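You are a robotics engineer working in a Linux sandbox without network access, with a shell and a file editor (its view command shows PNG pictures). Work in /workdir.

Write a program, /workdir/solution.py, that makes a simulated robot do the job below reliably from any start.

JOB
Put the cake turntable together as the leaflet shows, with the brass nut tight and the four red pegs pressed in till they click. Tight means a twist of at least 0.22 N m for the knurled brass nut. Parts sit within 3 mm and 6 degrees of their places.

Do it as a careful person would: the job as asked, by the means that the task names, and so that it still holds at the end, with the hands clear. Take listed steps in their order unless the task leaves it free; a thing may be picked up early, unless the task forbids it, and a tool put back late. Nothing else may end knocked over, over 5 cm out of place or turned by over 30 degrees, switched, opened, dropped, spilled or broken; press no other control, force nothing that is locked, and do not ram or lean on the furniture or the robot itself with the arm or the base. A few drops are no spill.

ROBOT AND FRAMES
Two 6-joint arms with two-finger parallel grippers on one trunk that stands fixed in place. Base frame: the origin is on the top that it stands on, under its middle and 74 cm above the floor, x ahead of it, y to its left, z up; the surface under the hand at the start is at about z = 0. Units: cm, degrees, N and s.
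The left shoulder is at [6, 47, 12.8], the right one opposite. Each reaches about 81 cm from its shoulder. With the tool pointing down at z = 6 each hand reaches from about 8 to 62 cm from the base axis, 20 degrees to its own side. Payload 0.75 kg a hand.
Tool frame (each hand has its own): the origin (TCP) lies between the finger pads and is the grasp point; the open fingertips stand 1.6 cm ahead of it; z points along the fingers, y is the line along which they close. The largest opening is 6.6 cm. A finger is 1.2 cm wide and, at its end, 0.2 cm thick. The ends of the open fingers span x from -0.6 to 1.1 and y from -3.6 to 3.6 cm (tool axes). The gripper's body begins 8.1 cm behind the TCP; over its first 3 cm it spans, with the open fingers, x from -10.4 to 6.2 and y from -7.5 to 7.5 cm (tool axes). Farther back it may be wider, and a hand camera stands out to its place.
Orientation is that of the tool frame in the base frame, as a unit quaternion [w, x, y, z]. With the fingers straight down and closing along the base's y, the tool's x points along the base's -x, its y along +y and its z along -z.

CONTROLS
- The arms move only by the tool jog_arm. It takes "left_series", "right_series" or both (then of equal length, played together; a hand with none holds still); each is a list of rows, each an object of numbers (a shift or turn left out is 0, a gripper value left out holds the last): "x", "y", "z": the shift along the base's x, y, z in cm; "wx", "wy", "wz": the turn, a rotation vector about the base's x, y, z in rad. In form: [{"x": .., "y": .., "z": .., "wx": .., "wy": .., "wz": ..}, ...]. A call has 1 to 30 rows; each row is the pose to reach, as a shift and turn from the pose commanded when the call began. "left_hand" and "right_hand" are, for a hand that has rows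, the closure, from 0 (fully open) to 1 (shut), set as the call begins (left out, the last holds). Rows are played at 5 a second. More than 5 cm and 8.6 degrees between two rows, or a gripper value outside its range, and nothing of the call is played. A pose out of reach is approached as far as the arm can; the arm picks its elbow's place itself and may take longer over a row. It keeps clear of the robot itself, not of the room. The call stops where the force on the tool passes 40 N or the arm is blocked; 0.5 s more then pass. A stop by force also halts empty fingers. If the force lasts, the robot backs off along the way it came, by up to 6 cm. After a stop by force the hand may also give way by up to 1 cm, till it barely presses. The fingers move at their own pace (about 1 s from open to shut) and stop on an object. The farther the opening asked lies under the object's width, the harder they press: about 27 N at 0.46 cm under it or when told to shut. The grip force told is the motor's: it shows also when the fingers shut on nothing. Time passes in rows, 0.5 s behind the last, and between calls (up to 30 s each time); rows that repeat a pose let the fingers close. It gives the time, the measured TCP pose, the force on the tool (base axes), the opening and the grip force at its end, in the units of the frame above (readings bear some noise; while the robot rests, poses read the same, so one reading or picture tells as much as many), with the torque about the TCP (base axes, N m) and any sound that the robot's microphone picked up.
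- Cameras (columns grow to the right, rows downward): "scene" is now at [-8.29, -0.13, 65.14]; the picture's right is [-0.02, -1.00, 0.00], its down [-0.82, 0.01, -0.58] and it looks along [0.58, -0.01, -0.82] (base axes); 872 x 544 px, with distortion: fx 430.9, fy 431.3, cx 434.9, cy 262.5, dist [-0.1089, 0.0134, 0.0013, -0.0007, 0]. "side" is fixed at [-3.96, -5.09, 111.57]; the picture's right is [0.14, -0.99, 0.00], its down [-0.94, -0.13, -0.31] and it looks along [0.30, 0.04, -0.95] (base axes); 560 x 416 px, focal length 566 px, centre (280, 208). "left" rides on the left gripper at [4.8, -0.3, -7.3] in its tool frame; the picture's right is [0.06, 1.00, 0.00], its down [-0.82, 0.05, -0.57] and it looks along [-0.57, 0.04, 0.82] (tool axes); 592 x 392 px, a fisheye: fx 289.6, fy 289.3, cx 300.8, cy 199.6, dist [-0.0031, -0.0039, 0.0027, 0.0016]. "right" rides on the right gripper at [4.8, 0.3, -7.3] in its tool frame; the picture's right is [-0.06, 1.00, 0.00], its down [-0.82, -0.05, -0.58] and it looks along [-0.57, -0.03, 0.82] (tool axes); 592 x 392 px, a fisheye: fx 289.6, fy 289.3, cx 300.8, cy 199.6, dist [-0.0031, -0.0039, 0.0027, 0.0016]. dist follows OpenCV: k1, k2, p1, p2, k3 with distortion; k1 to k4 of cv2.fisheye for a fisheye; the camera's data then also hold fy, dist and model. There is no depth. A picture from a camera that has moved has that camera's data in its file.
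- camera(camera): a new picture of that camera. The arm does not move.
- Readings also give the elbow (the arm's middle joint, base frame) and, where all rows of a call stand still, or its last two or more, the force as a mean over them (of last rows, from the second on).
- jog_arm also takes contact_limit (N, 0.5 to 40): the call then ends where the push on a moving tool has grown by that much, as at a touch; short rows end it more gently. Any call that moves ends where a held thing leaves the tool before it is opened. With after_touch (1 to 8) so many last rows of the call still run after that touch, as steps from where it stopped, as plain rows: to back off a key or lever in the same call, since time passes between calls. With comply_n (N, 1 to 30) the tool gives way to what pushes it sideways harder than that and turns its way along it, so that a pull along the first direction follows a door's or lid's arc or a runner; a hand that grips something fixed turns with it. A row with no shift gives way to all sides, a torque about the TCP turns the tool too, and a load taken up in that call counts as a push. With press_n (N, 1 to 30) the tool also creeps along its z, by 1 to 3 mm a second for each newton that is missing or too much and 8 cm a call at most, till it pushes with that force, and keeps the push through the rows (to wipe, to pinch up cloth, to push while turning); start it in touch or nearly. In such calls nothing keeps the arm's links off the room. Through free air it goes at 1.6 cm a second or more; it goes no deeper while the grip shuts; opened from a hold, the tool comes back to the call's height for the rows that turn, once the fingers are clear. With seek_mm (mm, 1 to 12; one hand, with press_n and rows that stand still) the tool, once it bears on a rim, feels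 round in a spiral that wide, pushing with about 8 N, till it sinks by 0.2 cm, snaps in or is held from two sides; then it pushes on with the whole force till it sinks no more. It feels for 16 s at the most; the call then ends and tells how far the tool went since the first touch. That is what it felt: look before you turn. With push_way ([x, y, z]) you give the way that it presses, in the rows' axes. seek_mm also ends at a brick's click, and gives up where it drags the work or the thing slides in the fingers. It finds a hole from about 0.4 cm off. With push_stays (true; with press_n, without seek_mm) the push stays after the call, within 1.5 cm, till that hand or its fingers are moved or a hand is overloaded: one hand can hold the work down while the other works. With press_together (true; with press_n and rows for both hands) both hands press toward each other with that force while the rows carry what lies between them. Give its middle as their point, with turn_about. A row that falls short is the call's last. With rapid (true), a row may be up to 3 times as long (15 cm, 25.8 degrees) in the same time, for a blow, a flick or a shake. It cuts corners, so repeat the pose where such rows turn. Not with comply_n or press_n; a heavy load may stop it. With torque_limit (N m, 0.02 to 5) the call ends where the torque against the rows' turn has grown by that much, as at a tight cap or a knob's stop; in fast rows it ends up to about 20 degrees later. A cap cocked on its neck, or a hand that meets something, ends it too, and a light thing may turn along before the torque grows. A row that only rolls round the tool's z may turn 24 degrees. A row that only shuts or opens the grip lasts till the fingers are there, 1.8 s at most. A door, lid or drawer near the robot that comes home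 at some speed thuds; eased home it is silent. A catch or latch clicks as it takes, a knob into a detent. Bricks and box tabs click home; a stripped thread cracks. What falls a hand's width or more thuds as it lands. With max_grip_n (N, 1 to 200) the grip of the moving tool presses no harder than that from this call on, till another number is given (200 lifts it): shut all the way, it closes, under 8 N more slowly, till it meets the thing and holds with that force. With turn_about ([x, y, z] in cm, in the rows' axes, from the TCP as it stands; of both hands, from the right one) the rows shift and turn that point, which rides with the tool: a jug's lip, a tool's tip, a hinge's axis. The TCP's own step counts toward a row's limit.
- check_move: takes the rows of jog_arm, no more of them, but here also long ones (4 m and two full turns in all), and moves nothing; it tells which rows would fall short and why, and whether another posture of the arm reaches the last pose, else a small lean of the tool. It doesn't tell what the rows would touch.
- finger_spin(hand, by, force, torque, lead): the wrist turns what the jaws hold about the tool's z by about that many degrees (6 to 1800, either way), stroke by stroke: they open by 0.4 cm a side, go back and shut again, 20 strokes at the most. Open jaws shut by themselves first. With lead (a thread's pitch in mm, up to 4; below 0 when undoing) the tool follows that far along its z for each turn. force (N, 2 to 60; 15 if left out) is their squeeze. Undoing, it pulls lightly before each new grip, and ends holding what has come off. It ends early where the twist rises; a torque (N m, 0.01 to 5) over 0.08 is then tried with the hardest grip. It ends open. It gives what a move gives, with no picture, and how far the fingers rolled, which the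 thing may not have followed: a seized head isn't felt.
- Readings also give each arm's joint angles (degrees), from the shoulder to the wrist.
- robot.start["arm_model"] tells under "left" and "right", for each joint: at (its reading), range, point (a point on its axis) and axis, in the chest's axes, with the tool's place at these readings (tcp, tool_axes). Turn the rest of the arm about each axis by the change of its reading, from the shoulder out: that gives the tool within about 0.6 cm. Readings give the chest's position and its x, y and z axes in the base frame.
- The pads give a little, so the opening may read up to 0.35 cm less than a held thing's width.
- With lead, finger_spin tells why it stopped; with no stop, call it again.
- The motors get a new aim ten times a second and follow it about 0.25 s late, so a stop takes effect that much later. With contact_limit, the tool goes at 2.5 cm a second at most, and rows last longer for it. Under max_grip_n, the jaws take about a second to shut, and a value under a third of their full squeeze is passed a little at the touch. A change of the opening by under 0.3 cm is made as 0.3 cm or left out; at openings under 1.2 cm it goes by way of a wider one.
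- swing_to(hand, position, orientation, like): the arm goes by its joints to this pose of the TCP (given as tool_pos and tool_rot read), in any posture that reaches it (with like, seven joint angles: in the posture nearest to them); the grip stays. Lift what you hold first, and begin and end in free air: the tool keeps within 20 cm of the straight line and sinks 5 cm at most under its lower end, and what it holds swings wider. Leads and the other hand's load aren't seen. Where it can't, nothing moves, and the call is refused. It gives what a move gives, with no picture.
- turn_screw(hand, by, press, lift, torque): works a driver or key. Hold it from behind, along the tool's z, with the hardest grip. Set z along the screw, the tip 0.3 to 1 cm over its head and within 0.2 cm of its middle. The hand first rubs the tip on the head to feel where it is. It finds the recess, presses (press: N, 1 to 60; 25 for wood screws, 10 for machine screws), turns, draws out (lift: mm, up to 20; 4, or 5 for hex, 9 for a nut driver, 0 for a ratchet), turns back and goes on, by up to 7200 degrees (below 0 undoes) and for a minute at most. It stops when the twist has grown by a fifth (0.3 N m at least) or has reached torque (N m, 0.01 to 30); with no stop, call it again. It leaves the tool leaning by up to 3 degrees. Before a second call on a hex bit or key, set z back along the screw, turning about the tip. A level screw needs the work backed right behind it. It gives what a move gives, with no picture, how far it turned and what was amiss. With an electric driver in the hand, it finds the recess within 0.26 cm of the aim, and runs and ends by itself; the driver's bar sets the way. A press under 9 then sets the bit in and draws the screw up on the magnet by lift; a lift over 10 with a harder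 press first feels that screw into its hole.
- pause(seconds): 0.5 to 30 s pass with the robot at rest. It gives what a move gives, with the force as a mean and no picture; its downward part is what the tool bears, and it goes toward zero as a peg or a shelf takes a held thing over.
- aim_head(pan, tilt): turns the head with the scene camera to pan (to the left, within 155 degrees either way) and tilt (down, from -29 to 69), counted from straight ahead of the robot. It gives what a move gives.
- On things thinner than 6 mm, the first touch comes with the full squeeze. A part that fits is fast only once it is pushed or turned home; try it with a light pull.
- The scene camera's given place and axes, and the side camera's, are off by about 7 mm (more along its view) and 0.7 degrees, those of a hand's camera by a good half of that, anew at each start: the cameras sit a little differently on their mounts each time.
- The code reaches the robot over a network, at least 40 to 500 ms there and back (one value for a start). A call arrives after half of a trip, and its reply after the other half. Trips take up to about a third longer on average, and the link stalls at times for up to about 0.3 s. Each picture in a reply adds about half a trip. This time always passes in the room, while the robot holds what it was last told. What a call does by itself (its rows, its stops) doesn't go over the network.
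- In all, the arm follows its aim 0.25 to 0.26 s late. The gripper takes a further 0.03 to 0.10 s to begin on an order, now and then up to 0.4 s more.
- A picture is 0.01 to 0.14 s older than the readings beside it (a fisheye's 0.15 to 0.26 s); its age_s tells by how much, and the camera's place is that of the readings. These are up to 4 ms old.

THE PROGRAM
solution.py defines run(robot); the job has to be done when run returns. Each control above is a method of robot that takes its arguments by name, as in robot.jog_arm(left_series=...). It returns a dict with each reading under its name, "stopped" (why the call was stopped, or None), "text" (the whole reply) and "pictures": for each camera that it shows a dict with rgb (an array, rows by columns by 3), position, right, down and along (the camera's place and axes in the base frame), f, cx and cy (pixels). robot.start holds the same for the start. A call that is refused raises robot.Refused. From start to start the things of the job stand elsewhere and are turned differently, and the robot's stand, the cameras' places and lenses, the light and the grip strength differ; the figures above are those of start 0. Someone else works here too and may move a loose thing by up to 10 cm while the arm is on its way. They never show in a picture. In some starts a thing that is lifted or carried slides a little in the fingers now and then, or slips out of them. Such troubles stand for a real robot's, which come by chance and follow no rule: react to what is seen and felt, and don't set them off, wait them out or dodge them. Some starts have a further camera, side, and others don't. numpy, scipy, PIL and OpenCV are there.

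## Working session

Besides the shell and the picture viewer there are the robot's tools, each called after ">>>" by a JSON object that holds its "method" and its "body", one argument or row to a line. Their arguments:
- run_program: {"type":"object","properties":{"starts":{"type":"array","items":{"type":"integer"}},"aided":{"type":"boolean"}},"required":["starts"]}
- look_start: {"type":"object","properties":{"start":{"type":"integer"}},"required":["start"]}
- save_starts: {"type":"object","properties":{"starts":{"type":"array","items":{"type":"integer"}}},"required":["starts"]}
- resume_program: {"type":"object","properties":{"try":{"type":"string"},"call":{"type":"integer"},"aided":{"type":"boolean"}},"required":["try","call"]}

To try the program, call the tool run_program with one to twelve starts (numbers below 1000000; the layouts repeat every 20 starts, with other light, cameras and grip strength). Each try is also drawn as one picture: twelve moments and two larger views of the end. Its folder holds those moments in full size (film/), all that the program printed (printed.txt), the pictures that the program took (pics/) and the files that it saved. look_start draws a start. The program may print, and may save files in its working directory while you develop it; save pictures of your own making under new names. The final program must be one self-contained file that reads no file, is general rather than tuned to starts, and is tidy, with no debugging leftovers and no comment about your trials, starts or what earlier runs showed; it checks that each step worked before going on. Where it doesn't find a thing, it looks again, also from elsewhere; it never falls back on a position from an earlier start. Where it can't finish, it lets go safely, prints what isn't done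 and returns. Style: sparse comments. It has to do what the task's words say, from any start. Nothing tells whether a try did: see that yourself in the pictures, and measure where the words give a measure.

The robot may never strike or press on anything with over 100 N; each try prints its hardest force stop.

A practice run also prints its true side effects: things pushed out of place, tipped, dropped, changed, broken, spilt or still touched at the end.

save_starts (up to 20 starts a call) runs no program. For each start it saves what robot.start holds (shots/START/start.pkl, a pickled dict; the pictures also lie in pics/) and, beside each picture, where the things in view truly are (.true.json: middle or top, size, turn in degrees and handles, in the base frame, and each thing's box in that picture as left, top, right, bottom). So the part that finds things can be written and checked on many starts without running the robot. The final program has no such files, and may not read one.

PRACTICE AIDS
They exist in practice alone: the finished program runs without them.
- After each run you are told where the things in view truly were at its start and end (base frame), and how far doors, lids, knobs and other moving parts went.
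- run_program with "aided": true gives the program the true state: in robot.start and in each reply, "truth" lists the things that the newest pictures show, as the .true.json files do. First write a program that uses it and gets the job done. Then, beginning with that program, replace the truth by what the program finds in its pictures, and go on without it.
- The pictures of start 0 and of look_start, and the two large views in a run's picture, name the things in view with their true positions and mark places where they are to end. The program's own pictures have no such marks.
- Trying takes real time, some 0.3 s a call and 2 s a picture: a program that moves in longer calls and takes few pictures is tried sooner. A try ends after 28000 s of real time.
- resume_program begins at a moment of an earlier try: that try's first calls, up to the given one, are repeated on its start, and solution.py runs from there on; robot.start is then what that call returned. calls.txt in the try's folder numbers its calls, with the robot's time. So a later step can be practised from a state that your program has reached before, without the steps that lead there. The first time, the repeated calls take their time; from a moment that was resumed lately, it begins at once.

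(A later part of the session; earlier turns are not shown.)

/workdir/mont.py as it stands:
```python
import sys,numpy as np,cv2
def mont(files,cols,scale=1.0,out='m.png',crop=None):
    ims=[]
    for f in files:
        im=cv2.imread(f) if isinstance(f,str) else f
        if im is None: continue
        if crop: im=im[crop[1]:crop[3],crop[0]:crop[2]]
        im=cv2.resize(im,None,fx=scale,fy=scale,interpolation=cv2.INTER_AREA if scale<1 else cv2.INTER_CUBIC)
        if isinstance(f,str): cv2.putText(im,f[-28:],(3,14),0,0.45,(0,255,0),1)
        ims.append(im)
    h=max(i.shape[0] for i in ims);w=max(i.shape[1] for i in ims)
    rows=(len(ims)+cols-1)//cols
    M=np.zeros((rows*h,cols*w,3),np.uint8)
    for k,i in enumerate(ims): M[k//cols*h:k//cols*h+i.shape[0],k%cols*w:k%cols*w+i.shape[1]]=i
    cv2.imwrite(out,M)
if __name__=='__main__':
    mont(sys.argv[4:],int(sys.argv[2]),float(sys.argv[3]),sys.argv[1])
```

View /workdir/m1.png

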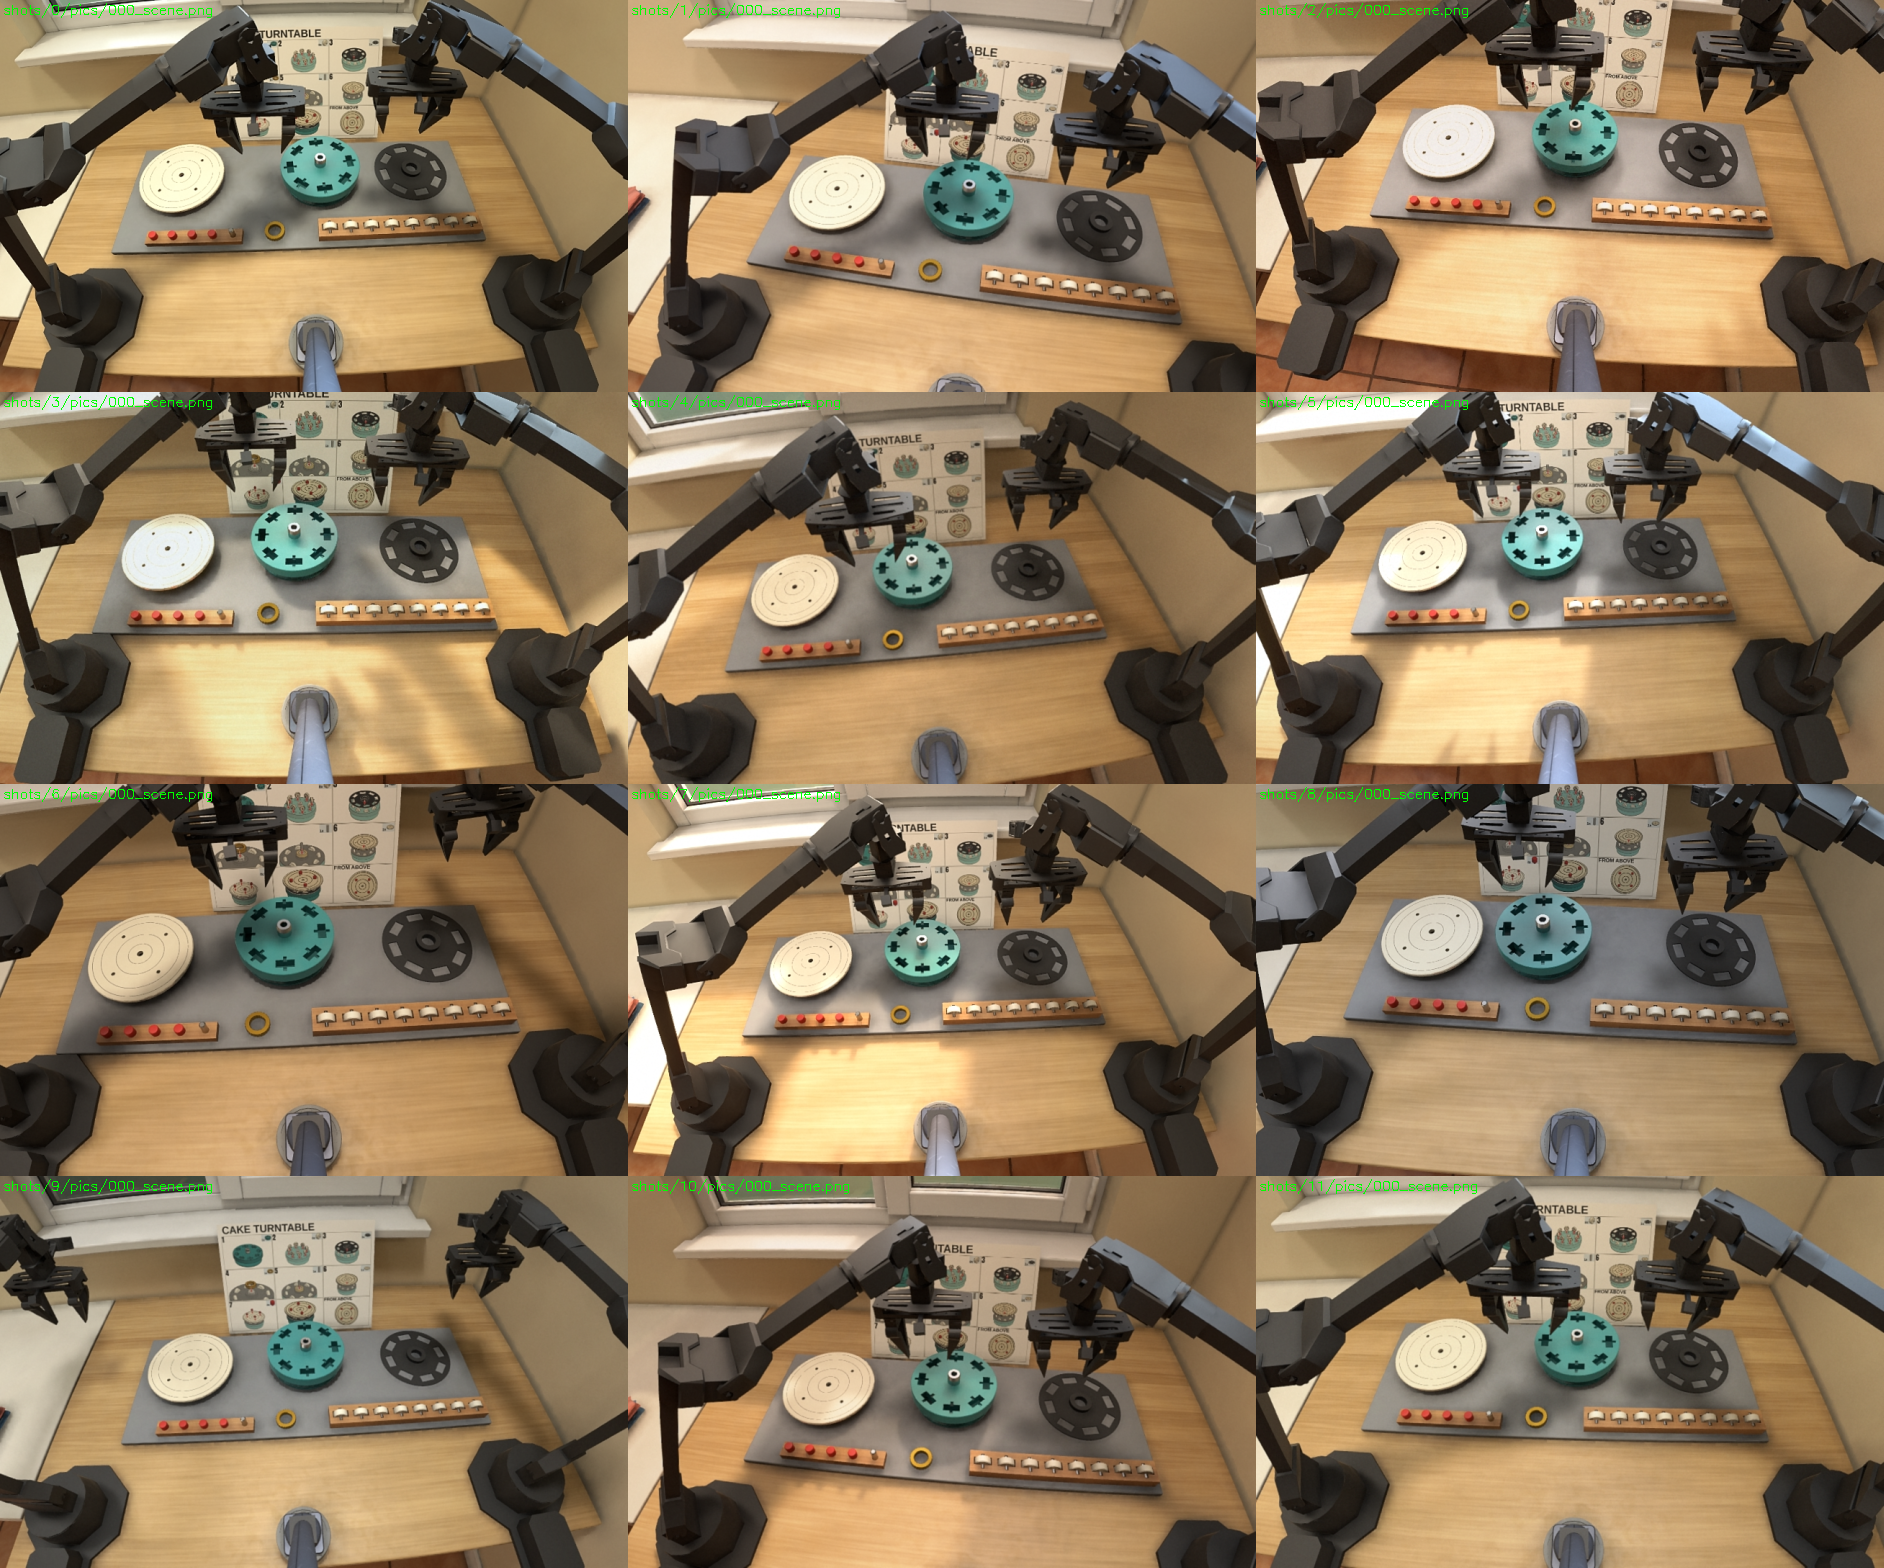

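View /workdir/m2.png

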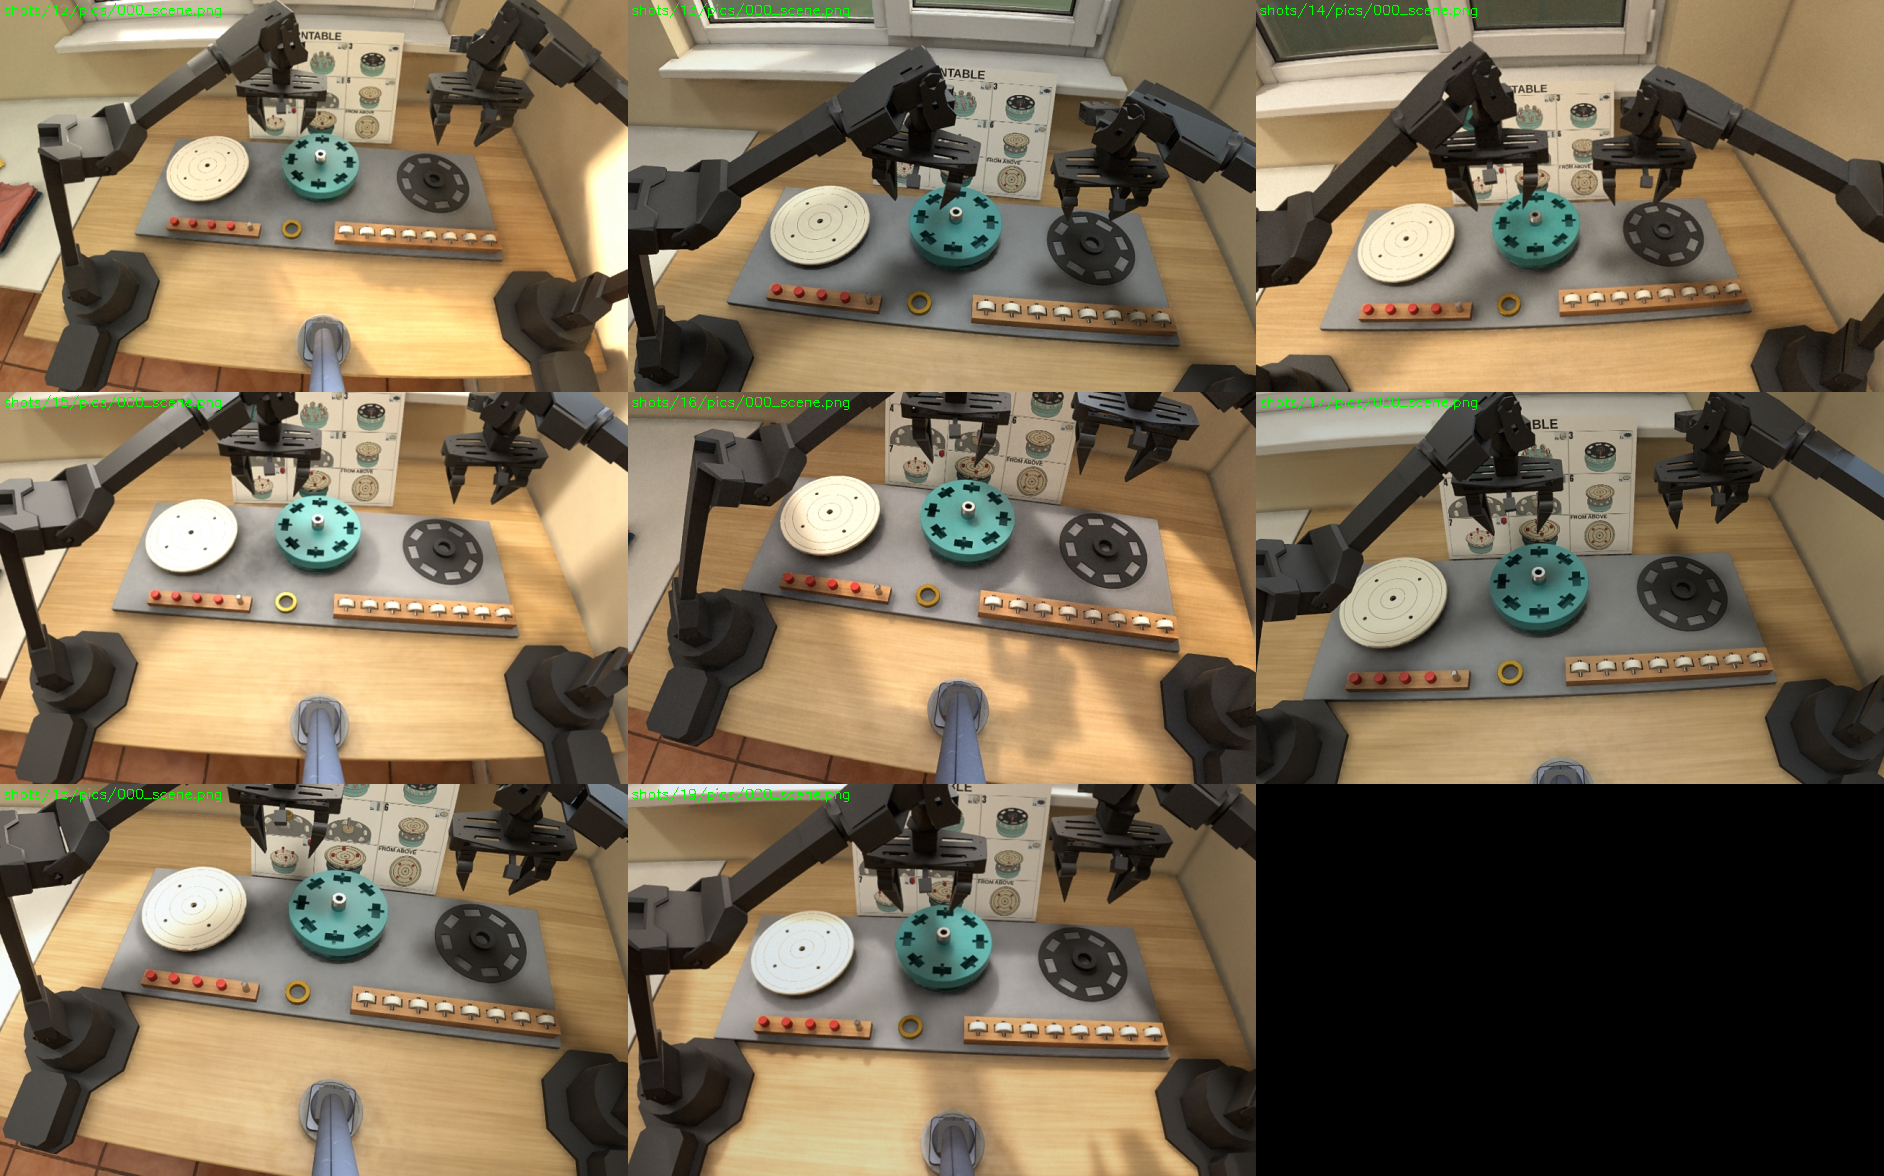

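```bash
cd /workdir; cat > base0.py <<'E'
import numpy as np, cv2, json, pickle
from scipy.spatial.transform import Rotation as Rot

DOWN = np.array([[-1.,0,0],[0,1,0],[0,0,-1]])
def rz(a): return Rot.from_euler('z',a,degrees=True).as_matrix()
def ry(a): return Rot.from_euler('y',a,degrees=True).as_matrix()
def rx(a): return Rot.from_euler('x',a,degrees=True).as_matrix()
def q2m(q): return Rot.from_quat([q[1],q[2],q[3],q[0]]).as_matrix()

class Arm:
    def __init__(s,robot,side):
        s.robot,s.side=robot,side
        s.last=robot.start
        s.p=np.array(robot.start[side+'_tool_pos'],float); s.R=q2m(robot.start[side+'_tool_rot'])
    def go(s,p,R=None,hand=None,step=4.,hold=0,**kw):
        p=np.array(p,float); R=s.R if R is None else R
        w=Rot.from_matrix(R@s.R.T).as_rotvec(); d=p-s.p
        n=int(max(1,np.ceil(np.linalg.norm(d)/step),np.ceil(np.degrees(np.linalg.norm(w))/8)))
        rows=[dict(zip('x y z wx wy wz'.split(),map(float,np.r_[d,w]*k/n))) for k in range(1,n+1)]
        rows+=[rows[-1]]*hold
        a={s.side+'_series':rows}
        if hand is not None: a[s.side+'_hand']=hand
        r=s.robot.jog_arm(**a,**kw)
        s.last=r; s.p=p; s.R=R
        print(s.side,'cmd',p.round(2),'got',r[s.side+'_tool_pos'],r[s.side+'_tool_rot'],'F',r[s.side+'_contact_force'],r['stopped'],list(r['pictures']))
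        return r
E
cat base0.py > solution.py; cat >> solution.py <<'E'
def run(robot):
    L=Arm(robot,'left'); Rr=Arm(robot,'right')
    th=robot.start['truth']; print(type(th), th)
    r=L.go([30,35,25],DOWN)
    print(r['text']); print(r.keys())
    Rr.go([38,0,27],ry(-25)@DOWN); r=robot.camera(camera='right'); print(r['text']); print(r.keys())
    Rr.go([44,-4,26],ry(-25)@DOWN); robot.camera(camera='right')
    Rr.go([44,6,26],ry(-25)@DOWN); robot.camera(camera='right')
    Rr.go([44,6,19],ry(-25)@DOWN); robot.camera(camera='right')
    Rr.go([44,-4,19],ry(-25)@DOWN); robot.camera(camera='right')
    Rr.go([36,3,16],DOWN); robot.camera(camera='right')
    Rr.go([36,-27,16],DOWN)
    Rr.go([36,-27,9],DOWN); robot.camera(camera='right')
    Rr.go([23,-27,9],DOWN); robot.camera(camera='right')
    L.go([36,33,10],DOWN); robot.camera(camera='left')
    L.go([23,20,9],DOWN); robot.camera(camera='left')
    L.go([23,8,7],DOWN); robot.camera(camera='left')
    robot.camera(camera='scene')
E
```

```text
(no output)
```

>>> {"method": "run_program", "body": {
  "starts": [5],
  "aided": true
}}

```text
start 5: the program ran to its end; ended at 28 s after 25 calls; force stops 0; side effects: none; picture: runs/002_start5/film.png
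truly, at the start (base frame, cm): turntable base middle [42.2, 3.0, 5.7], turned -90.0 degrees; roller middle [25.0, -4.0, 3.5], turned 0.0 degrees; roller middle [25.0, -8.7, 3.5], turned 0.0 degrees; roller middle [25.0, -13.4, 3.5], turned 0.0 degrees; roller middle [25.0, -18.1, 3.5], turned 0.0 degrees; roller middle [25.0, -22.8, 3.5], turned 0.0 degrees; roller middle [25.0, -27.5, 3.5], turned 0.0 degrees; roller middle [25.0, -32.2, 3.5], turned 0.0 degrees; roller middle [25.0, -36.9, 3.5], turned 0.0 degrees; roller cover middle [42.4, -27.0, 2.1], turned -80.0 degrees; steel spindle middle [24.2, 17.8, 3.7], turned -90.0 degrees; turntable platter middle [41.4, 33.0, 2.7], turned -90.0 degrees; knurled brass nut middle [25.4, 8.5, 2.0], turned -90.0 degrees; stop peg middle [24.2, 36.2, 3.4], turned -90.0 degrees; stop peg middle [24.2, 31.6, 3.4], turned -90.0 degrees; stop peg middle [24.2, 27.0, 3.4], turned -90.0 degrees
truly, at the end (base frame, cm): turntable base middle [42.2, 3.0, 5.7], turned -90.0 degrees; roller middle [25.0, -4.0, 3.5], turned 0.0 degrees; roller middle [25.0, -8.7, 3.5], turned 0.0 degrees; roller middle [25.0, -13.4, 3.5], turned 0.0 degrees; roller middle [25.0, -18.1, 3.5], turned 0.0 degrees; roller middle [25.0, -22.8, 3.5], turned 0.0 degrees; roller middle [25.0, -27.5, 3.5], turned 0.0 degrees; roller middle [25.0, -32.2, 3.5], turned 0.0 degrees; roller middle [25.0, -36.9, 3.5], turned 0.0 degrees; roller cover middle [42.4, -27.0, 2.1], turned -80.0 degrees; steel spindle middle [24.2, 17.8, 3.7], turned -90.0 degrees; turntable platter middle [41.4, 33.0, 2.7], turned -90.0 degrees; knurled brass nut middle [25.4, 8.5, 2.0], turned -90.0 degrees; stop peg middle [24.2, 36.2, 3.4], turned -90.0 degrees; stop peg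 middle [24.2, 31.6, 3.4], turned -90.0 degrees; stop peg middle [24.2, 27.0, 3.4], turned -90.0 degrees
ct_force: [6.0, -3.4, 2.8]
left_wrist_torque: [0.03, -0.11, 0.04]
left_opening: 6.6
left_grasp_force: 0.0
left_joint angles: [27.0, -16.4, 0.0, 102.4, 0.2, 94.0, 27.1]
left_elbow: [3.6, 48.2, 43.28]
right_tool_pos: [31.61, -15.51, 25.24]
right_tool_rot: [-0.006, -0.003, 1.0, -0.006]
right_contact_force: [-0.5, -0.2, 0.4]
right_wrist_torque: [-0.01, -0.04, -0.02]
right_opening: 6.6
right_grasp_force: 0.0
right_joint angles: [50.8, 10.2, 0.0, 72.3, 0.1, 98.5, 50.5]
right_elbow: [13.13, -38.3, 41.32]
left joints allow a turn about the tool's z of: [200.0, -140.0]
chest position: [0.0, 0.01, 12.81]
chest axes: [[1.0, 0.0, 0.0], [0.0, 1.0, 0.0], [0.0, 0.0, 1.0]]
head pan, tilt: [-2.7, 56.6]
dict_keys(['stopped', 'text', 'time', 'left_tool_pos', 'left_tool_rot', 'left_contact_force', 'left_wrist_torque', 'left_opening', 'left_grasp_force', 'left_joint angles', 'left_elbow', 'right_tool_pos', 'right_tool_rot', 'right_contact_force', 'right_wrist_torque', 'right_opening', 'right_grasp_force', 'right_joint angles', 'right_elbow', "left joints allow a turn about the tool's z of", 'chest position', 'chest axes', 'head pan, tilt', 'truth', 'pictures'])
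right cmd [38.  0. 27.] got [37.22, -1.45, 26.59] [0.194, -0.005, 0.981, 0.0] F [-2.5, -4.2, -1.8] None []
taken
dict_keys(['stopped', 'text', 'taken', 'truth', 'pictures'])
right cmd [44. -4. 26.] got [43.7, -5.39, 24.33] [0.188, 0.001, 0.982, -0.01] F [13.9, 18.6, 8.1] None []
right cmd [44.  6. 26.] got [43.33, -4.4, 25.39] [0.193, -0.002, 0.981, 0.0] F [-4.8, -7.0, -2.1] None []
right cmd [44.  6. 19.] got [43.3, -4.45, 17.0] [0.185, -0.004, 0.983, -0.012] F [11.6, 17.6, 3.1] None []
right cmd [44. -4. 19.] got [43.41, -14.42, 18.02] [0.189, -0.002, 0.982, -0.005] F [8.6, 9.5, 2.6] None []
right cmd [36.  3. 16.] got [35.31, -7.85, 15.7] [-0.018, -0.001, 1.0, -0.001] F [-7.6, -10.7, -3.9] None []
right cmd [ 36. -27.  16.] got [35.09, -37.38, 15.74] [-0.027, 0.002, 1.0, 0.006] F [8.8, 3.0, 2.2] None []
right cmd [ 36. -27.   9.] got [34.87, -37.5, 9.38] [-0.019, 0.002, 1.0, 0.007] F [1.8, 0.5, 3.5] None []
right cmd [ 23. -27.   9.] got [22.36, -37.54, 9.17] [-0.018, 0.0, 1.0, 0.007] F [5.9, 2.8, -0.5] None []
left cmd [36. 33. 10.] got [35.91, 32.86, 10.58] [0.004, 0.002, 1.0, -0.006] F [1.4, -1.2, 3.5] None []
left cmd [23. 20.  9.] got [22.72, 20.73, 9.27] [-0.001, 0.001, 1.0, -0.001] F [-4.7, 5.8, 0.1] None []
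left cmd [23.  8.  7.] got [22.73, 8.49, 7.08] [0.002, 0.001, 1.0, -0.003] F [-3.6, 8.4, -1.3] None []
```

```bash
cd /workdir; ls runs/002_start5 runs/002_start5/*/; cat runs/002_start5/calls.txt | cut -c1-300; head -c 2500 runs/002_start5/printed.txt | tail -c 900
```

```text
runs/002_start5:
calls.txt
film
film.png
pics
printed.txt
solution.py

runs/002_start5/film/:
00_0s.png
01_6s.png
02_6s.png
03_11s.png
04_17s.png
05_17s.png
06_22s.png
07_22s.png
08_27s.png
09_28s.png
10_28s.png
11_28s.png

runs/002_start5/pics/:
000_left.json
000_left.png
000_right.json
000_right.png
000_scene.json
000_scene.png
000_side.json
000_side.png
003_right.json
003_right.png
006_right.json
006_right.png
008_right.json
008_right.png
010_right.json
010_right.png
013_right.json
013_right.png
015_right.json
015_right.png
019_right.json
019_right.png
021_right.json
021_right.png
024_left.json
024_left.png
026_left.json
026_left.png
028_left.json
028_left.png
030_scene.json
030_scene.png
1 2.1 s jog_arm
2 4.0 s jog_arm
3 4.3 s camera
4 5.8 s jog_arm
5 6.2 s camera
6 7.5 s jog_arm
7 7.8 s camera
8 9.5 s jog_arm
9 9.8 s camera
10 11.5 s jog_arm
11 11.8 s camera
12 13.7 s jog_arm
13 14.1 s camera
14 16.7 s jog_arm
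15 17.9 s jog_arm
16 18.3 s camera
17 20.1 s jog_arm
18 20.4 s camera
19 22.4 s jog_arm
20 22.8 s camera
21 24.8 s jog_arm
22 25.1 s camera
23 27.0 s jog_arm
24 27.4 s camera
25 28.0 s camera
, 'size': [4.6, 4.4, 1.2], 'yaw': -90.0, 'tilt': 0, 'foot_top_z': [1.4, 2.6]}, {'name': 'stop peg', 'centre': [24.2, 36.2, 3.4], 'size': [1.8, 1.8, 2.2], 'yaw': -90.0, 'tilt': 0, 'foot_top_z': [2.3, 4.5]}, {'name': 'stop peg', 'centre': [24.2, 31.6, 3.4], 'size': [1.8, 1.8, 2.2], 'yaw': -90.0, 'tilt': 0, 'foot_top_z': [2.3, 4.5]}, {'name': 'stop peg', 'centre': [24.2, 27.0, 3.4], 'size': [1.8, 1.8, 2.2], 'yaw': -90.0, 'tilt': 0, 'foot_top_z': [2.3, 4.5]}]
left cmd [30. 35. 25.] got [30.17, 34.55, 25.38] [-0.001, -0.001, 1.0, -0.002] F [6.0, -3.4, 2.8] None []
time: 2.1
left_tool_pos: [30.17, 34.55, 25.38]
left_tool_rot: [-0.001, -0.001, 1.0, -0.002]
left_contact_force: [6.0, -3.4, 2.8]
left_wrist_torque: [0.03, -0.11, 0.04]
left_opening: 6.6
left_grasp_force: 0.0
left_joint angles: [27.0, -16.4, 0.0, 102.4, 0.2, 94.0, 27.1]
left_elbow: [3.6, 48.2, 43.28]
right_tool_pos: [31.61, -15.51, 2
```

```bash
cd /workdir; P=runs/002_start5/pics; python3 - <<'E'
import cv2
from mont import mont
P='runs/002_start5/pics/'
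ims=[cv2.rotate(cv2.imread(P+f'{n}_right.png'),cv2.ROTATE_180) for n in ['003','006','008','010']]
mont(ims,2,1.6,'m1.png')
mont([P+f for f in ['013_right.png','015_right.png','019_right.png','021_right.png','024_left.png','026_left.png','028_left.png']],3,1.1,'m2.png')
E
```

```text
(no output)
```

View /workdir/m1.png

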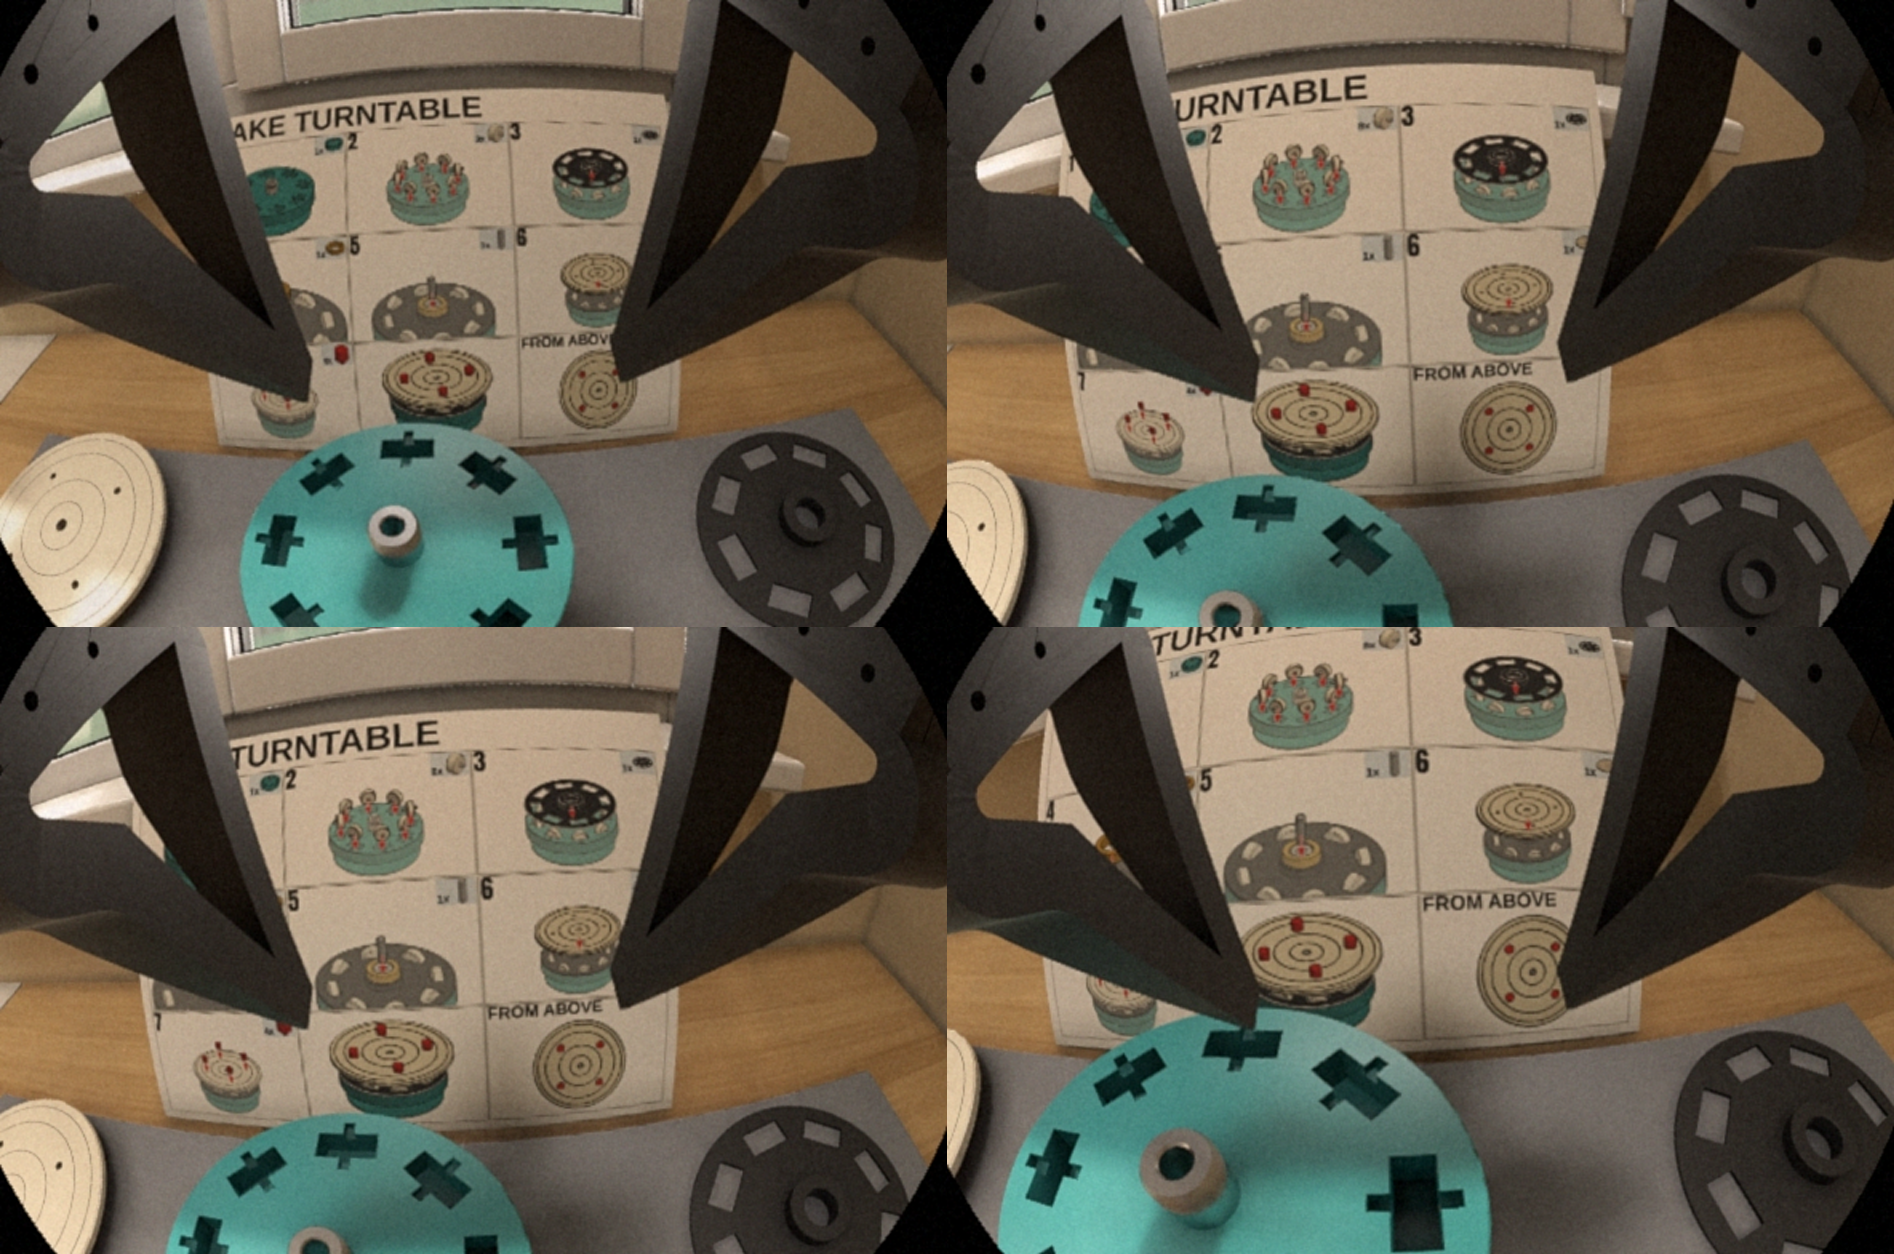

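View /workdir/m2.png

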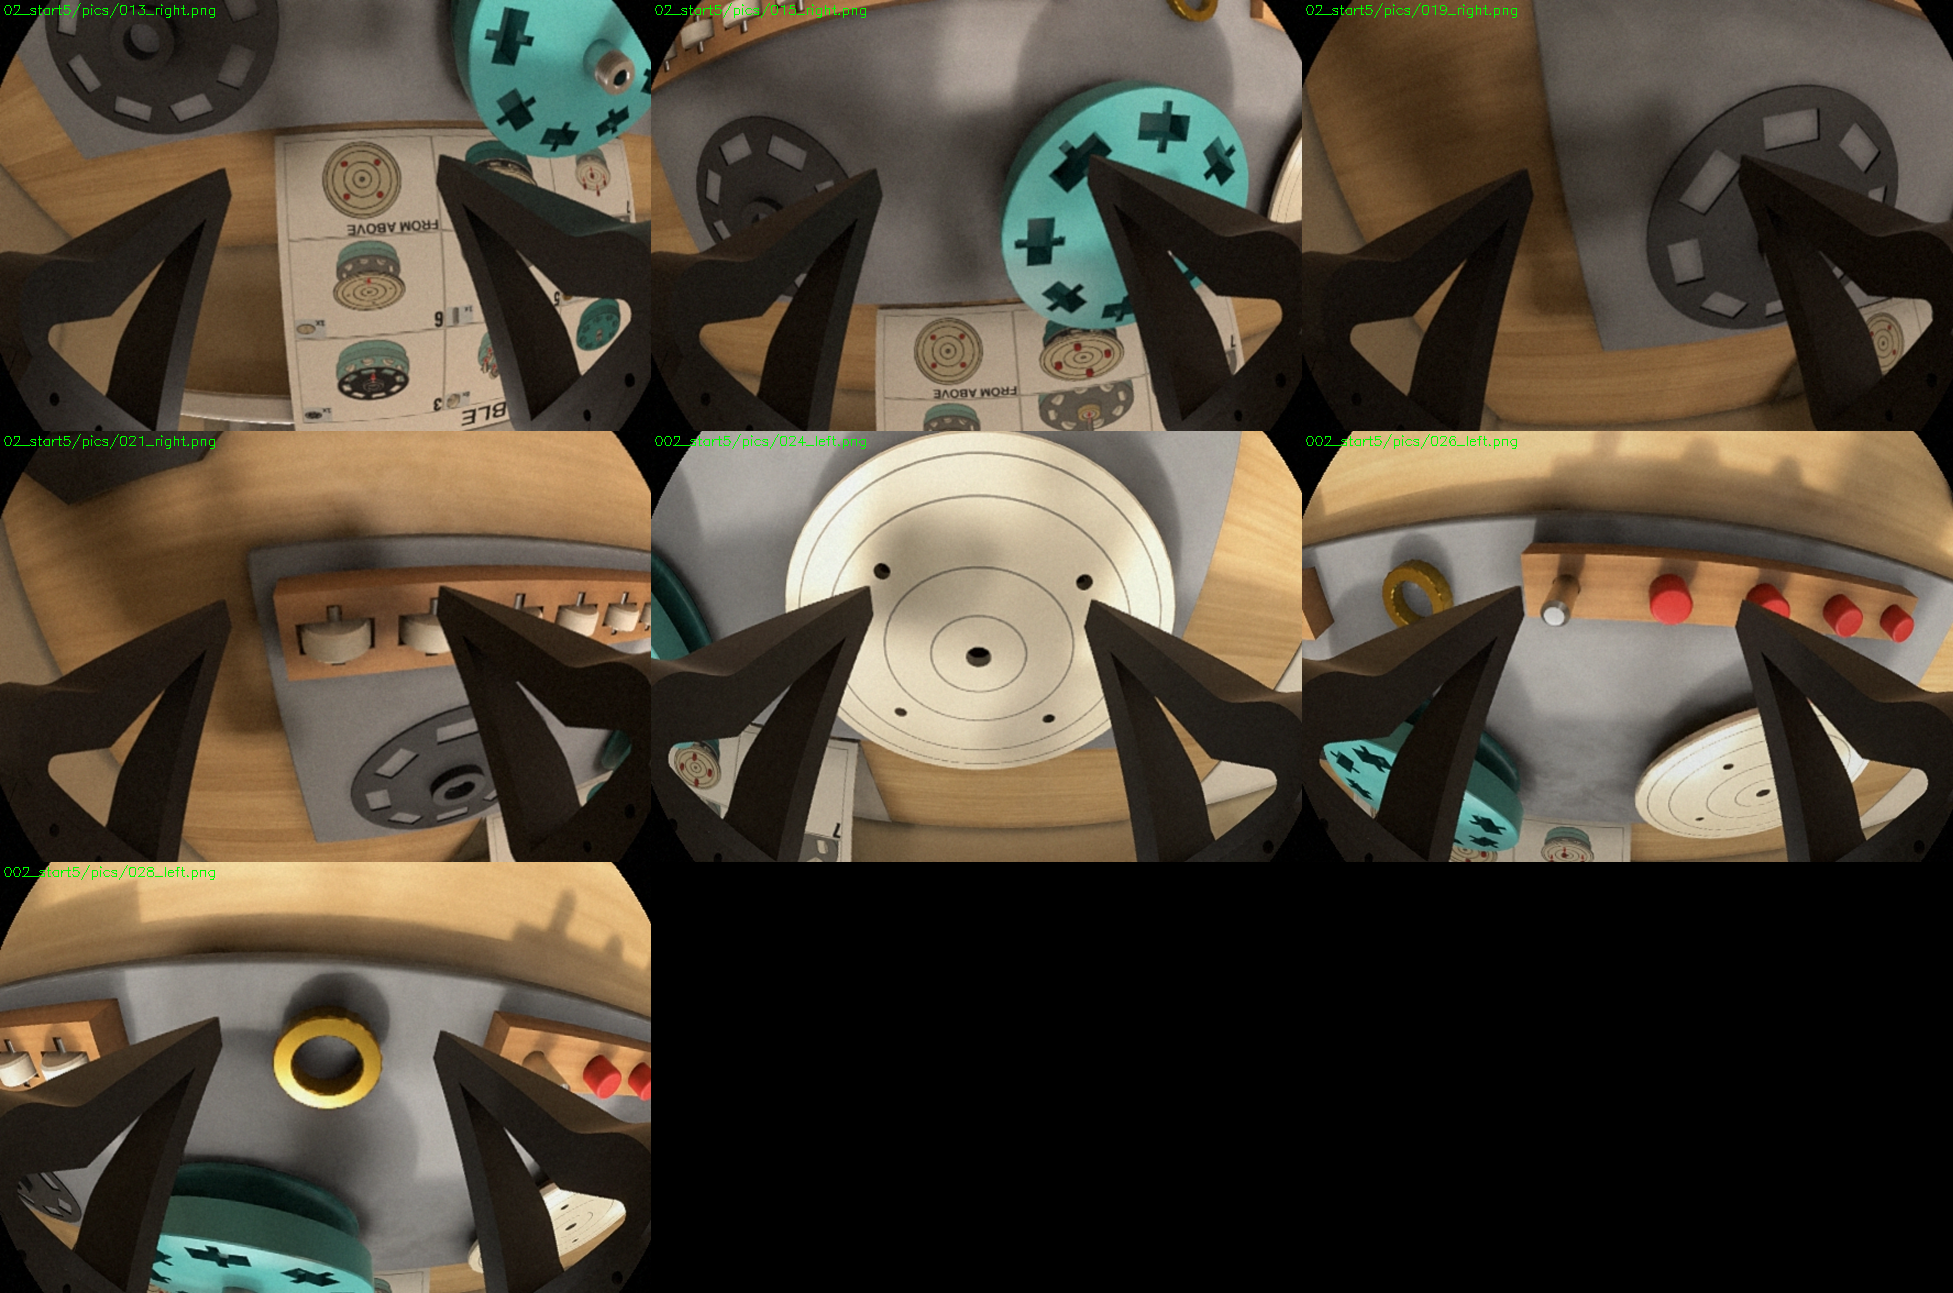

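```bash
cd /workdir
cat > base0.py <<'E'
import numpy as np, cv2, json, pickle
from scipy.spatial.transform import Rotation as Rot

DOWN = np.array([[-1.,0,0],[0,1,0],[0,0,-1]])
def rz(a): return Rot.from_euler('z',a,degrees=True).as_matrix()
def ry(a): return Rot.from_euler('y',a,degrees=True).as_matrix()
def rx(a): return Rot.from_euler('x',a,degrees=True).as_matrix()
def q2m(q): return Rot.from_quat([q[1],q[2],q[3],q[0]]).as_matrix()
LOG=[]
def dump(): pickle.dump(LOG,open('log.pkl','wb'))
class Arm:
    def __init__(s,robot,side):
        s.robot,s.side=robot,side
        s.last=robot.start
        s.p=np.array(robot.start[side+'_tool_pos'],float); s.R=q2m(robot.start[side+'_tool_rot'])
    def path(s,poses,hand=None,tag='',**kw):
        rows=[dict(zip('x y z wx wy wz'.split(),map(float,np.r_[p-s.p,Rot.from_matrix(R@s.R.T).as_rotvec()]))) for p,R in poses]
        a={s.side+'_series':rows}
        if hand is not None: a[s.side+'_hand']=hand
        r=s.robot.jog_arm(**a,**kw)
        s.last=r; s.p,s.R=poses[-1]
        LOG.append(dict(kind='move',tag=tag,side=s.side,p=s.p,R=s.R,r={k:v for k,v in r.items() if k!='pictures'}))
        extra=[l for l in r['text'].split('\n') if not l.startswith(('left','right','chest','head','time'))]
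        if extra or r['stopped']: print(tag,s.side,s.p.round(2),r[s.side+'_tool_pos'],r['stopped'],extra)
        return r
    def go(s,p,R=None,hand=None,step=4.,hold=0,**kw):
        p=np.array(p,float); R=s.R if R is None else R
        w=Rot.from_matrix(R@s.R.T).as_rotvec(); d=p-s.p
        n=int(max(1,np.ceil(np.linalg.norm(d)/step),np.ceil(np.degrees(np.linalg.norm(w))/8)))
        poses=[(s.p+d*k/n,Rot.from_rotvec(w*k/n).as_matrix()@s.R) for k in range(1,n+1)]
        poses+=[poses[-1]]*hold
        while len(poses)>30: s.path(poses[:30],hand,**kw); poses=poses[30:]
        return s.path(poses,hand,**kw)
    def pic(s,tag='',cam=None):
        r=s.robot.camera(camera=cam or s.side)
        LOG.append(dict(kind='pic',tag=tag,side=s.side,pic=r['pictures'][cam or s.side],truth=r.get('truth'),r={k:v for k,v in s.last.items() if k!='pictures'}))
E
cat base0.py > solution.py; cat >> solution.py <<'E'
def run(robot):
    L=Arm(robot,'left'); Rr=Arm(robot,'right')
    LOG.append(dict(kind='start',r=robot.start))
    Rr.go([28,-40,22],DOWN)
    P=np.array([36,8,16.])
    L.go(P,DOWN,hold=2)
    for ax in range(3):
        e=np.eye(3)[ax]
        for k in list(range(1,9))+list(range(7,-9,-1))+list(range(-7,1)):
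            L.go(P+e*0.2*k,tag=f'step{ax}')
    rng=np.random.default_rng(0)
    for k in range(40):
        L.go(P+rng.uniform(-3,3,3)*[1,1,.6],rz(rng.uniform(-20,20))@DOWN,tag='rand')
        if k%4==0: L.go(L.p,hold=3,tag='rest')
    for k in range(12):
        T=P+rng.uniform(-3,3,3)*[1,1,.6]
        L.go(T,DOWN,tag='pre')
        v=np.array([.6,.6,.6])
        L.path([(T+v*a,Rot.from_rotvec(np.array([.02,.02,.02])*a).as_matrix()@DOWN) for a in [1.5,1.5,-1.2,-1.2,1,1,-.8,-.8,.6,.6,-.4,-.4,.2,.2,0]],tag='dither')
    for p,R in [([36,3,14],DOWN),([32,3,13],DOWN),([36,8,13],rz(-45)@DOWN),([37,10,13],rz(-90)@DOWN),([33,3,11],rz(-90)@DOWN),([37,10,11],DOWN),([30,3,11],DOWN),([37,3,20],DOWN)]:
        L.go(p,R,hold=1); L.pic('base')
    for h in [0.3,0.6,0.8,1.0]:
        L.go(L.p,hand=h,hold=3); L.pic('fing')
    L.go([25,12,20],DOWN,hand=0)
    L.go([19,18,9],DOWN); L.pic('spindle')
    L.go([14,22,8],ry(-25)@DOWN); L.pic('pegs')
    L.go([22,33,8],ry(-45)@DOWN); L.pic('platter')
    L.go([24,33,7.5],ry(-55)@DOWN); L.pic('platter')
    L.go([24,33,16],DOWN)
    L.go([36,33,13],DOWN); L.pic('platter')
    L.go([36,33,7],DOWN); L.pic('platter')
    L.go([30,45,20],DOWN)
    Rr.go([36,-27,11],DOWN); Rr.pic('cover')
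    Rr.go([36,-27,6],DOWN); Rr.pic('cover')
    Rr.go([20,-18,14],rz(90)@DOWN); Rr.pic('rollers')
    Rr.go([20,-18,8],rz(90)@DOWN); Rr.pic('rollers')
    Rr.go([20,-18,8],DOWN); Rr.pic('rollers')
    for h in [0.3,0.6,0.8,1.0]:
        Rr.go(Rr.p,hand=h,hold=3); Rr.pic('fing')
    Rr.go([20,-18,14],DOWN,hand=0)
    Rr.go([26,-10,12],ry(-35)@rz(0)@DOWN); Rr.pic('baseside')
    dump()
E
```

```text
(no output)
```

>>> {"method": "run_program", "body": {
  "starts": [3],
  "aided": true
}}

```text
start 3: the program ran to its end; ended at 338 s after 232 calls; force stops 0; side effects: none; picture: runs/003_start3/film.png
truly, at the start (base frame, cm): turntable base middle [37.2, 3.0, 5.7], turned -90.0 degrees; roller middle [20.0, -4.0, 3.5], turned 0.0 degrees; roller middle [20.0, -8.7, 3.5], turned 0.0 degrees; roller middle [20.0, -13.4, 3.5], turned 0.0 degrees; roller middle [20.0, -18.1, 3.5], turned 0.0 degrees; roller middle [20.0, -22.8, 3.5], turned 0.0 degrees; roller middle [20.0, -27.5, 3.5], turned 0.0 degrees; roller middle [20.0, -32.2, 3.5], turned 0.0 degrees; roller middle [20.0, -36.9, 3.5], turned 0.0 degrees; roller cover middle [37.4, -27.0, 2.1], turned -80.0 degrees; steel spindle middle [19.2, 17.8, 3.7], turned -90.0 degrees; turntable platter middle [36.4, 33.0, 2.7], turned -90.0 degrees; knurled brass nut middle [20.4, 8.5, 2.0], turned -90.0 degrees; stop peg middle [19.2, 36.2, 3.4], turned -90.0 degrees; stop peg middle [19.2, 31.6, 3.4], turned -90.0 degrees; stop peg middle [19.2, 27.0, 3.4], turned -90.0 degrees
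truly, at the end (base frame, cm): turntable base middle [37.2, 3.0, 5.7], turned -90.0 degrees; roller middle [20.0, -4.0, 3.5], turned 0.0 degrees; roller middle [20.0, -8.7, 3.5], turned 0.0 degrees; roller middle [20.0, -13.4, 3.5], turned 0.0 degrees; roller middle [20.0, -18.1, 3.5], turned 0.0 degrees; roller middle [20.0, -22.8, 3.5], turned 0.0 degrees; roller middle [20.0, -27.5, 3.5], turned 0.0 degrees; roller middle [20.0, -32.2, 3.5], turned 0.0 degrees; roller middle [20.0, -36.9, 3.5], turned 0.0 degrees; roller cover middle [37.4, -27.0, 2.1], turned -80.0 degrees; steel spindle middle [19.2, 17.8, 3.7], turned -90.0 degrees; turntable platter middle [35.6, 26.6, 2.7], turned -89.0 degrees; knurled brass nut middle [20.4, 8.5, 2.0], turned -90.0 degrees; stop peg middle [19.2, 36.2, 3.4], turned -90.0 degrees; stop peg middle [19.2, 31.6, 3.4], turned -90.0 degrees; stop peg middle [19.2, 27.0, 3.4], turned -90.0 degrees
```

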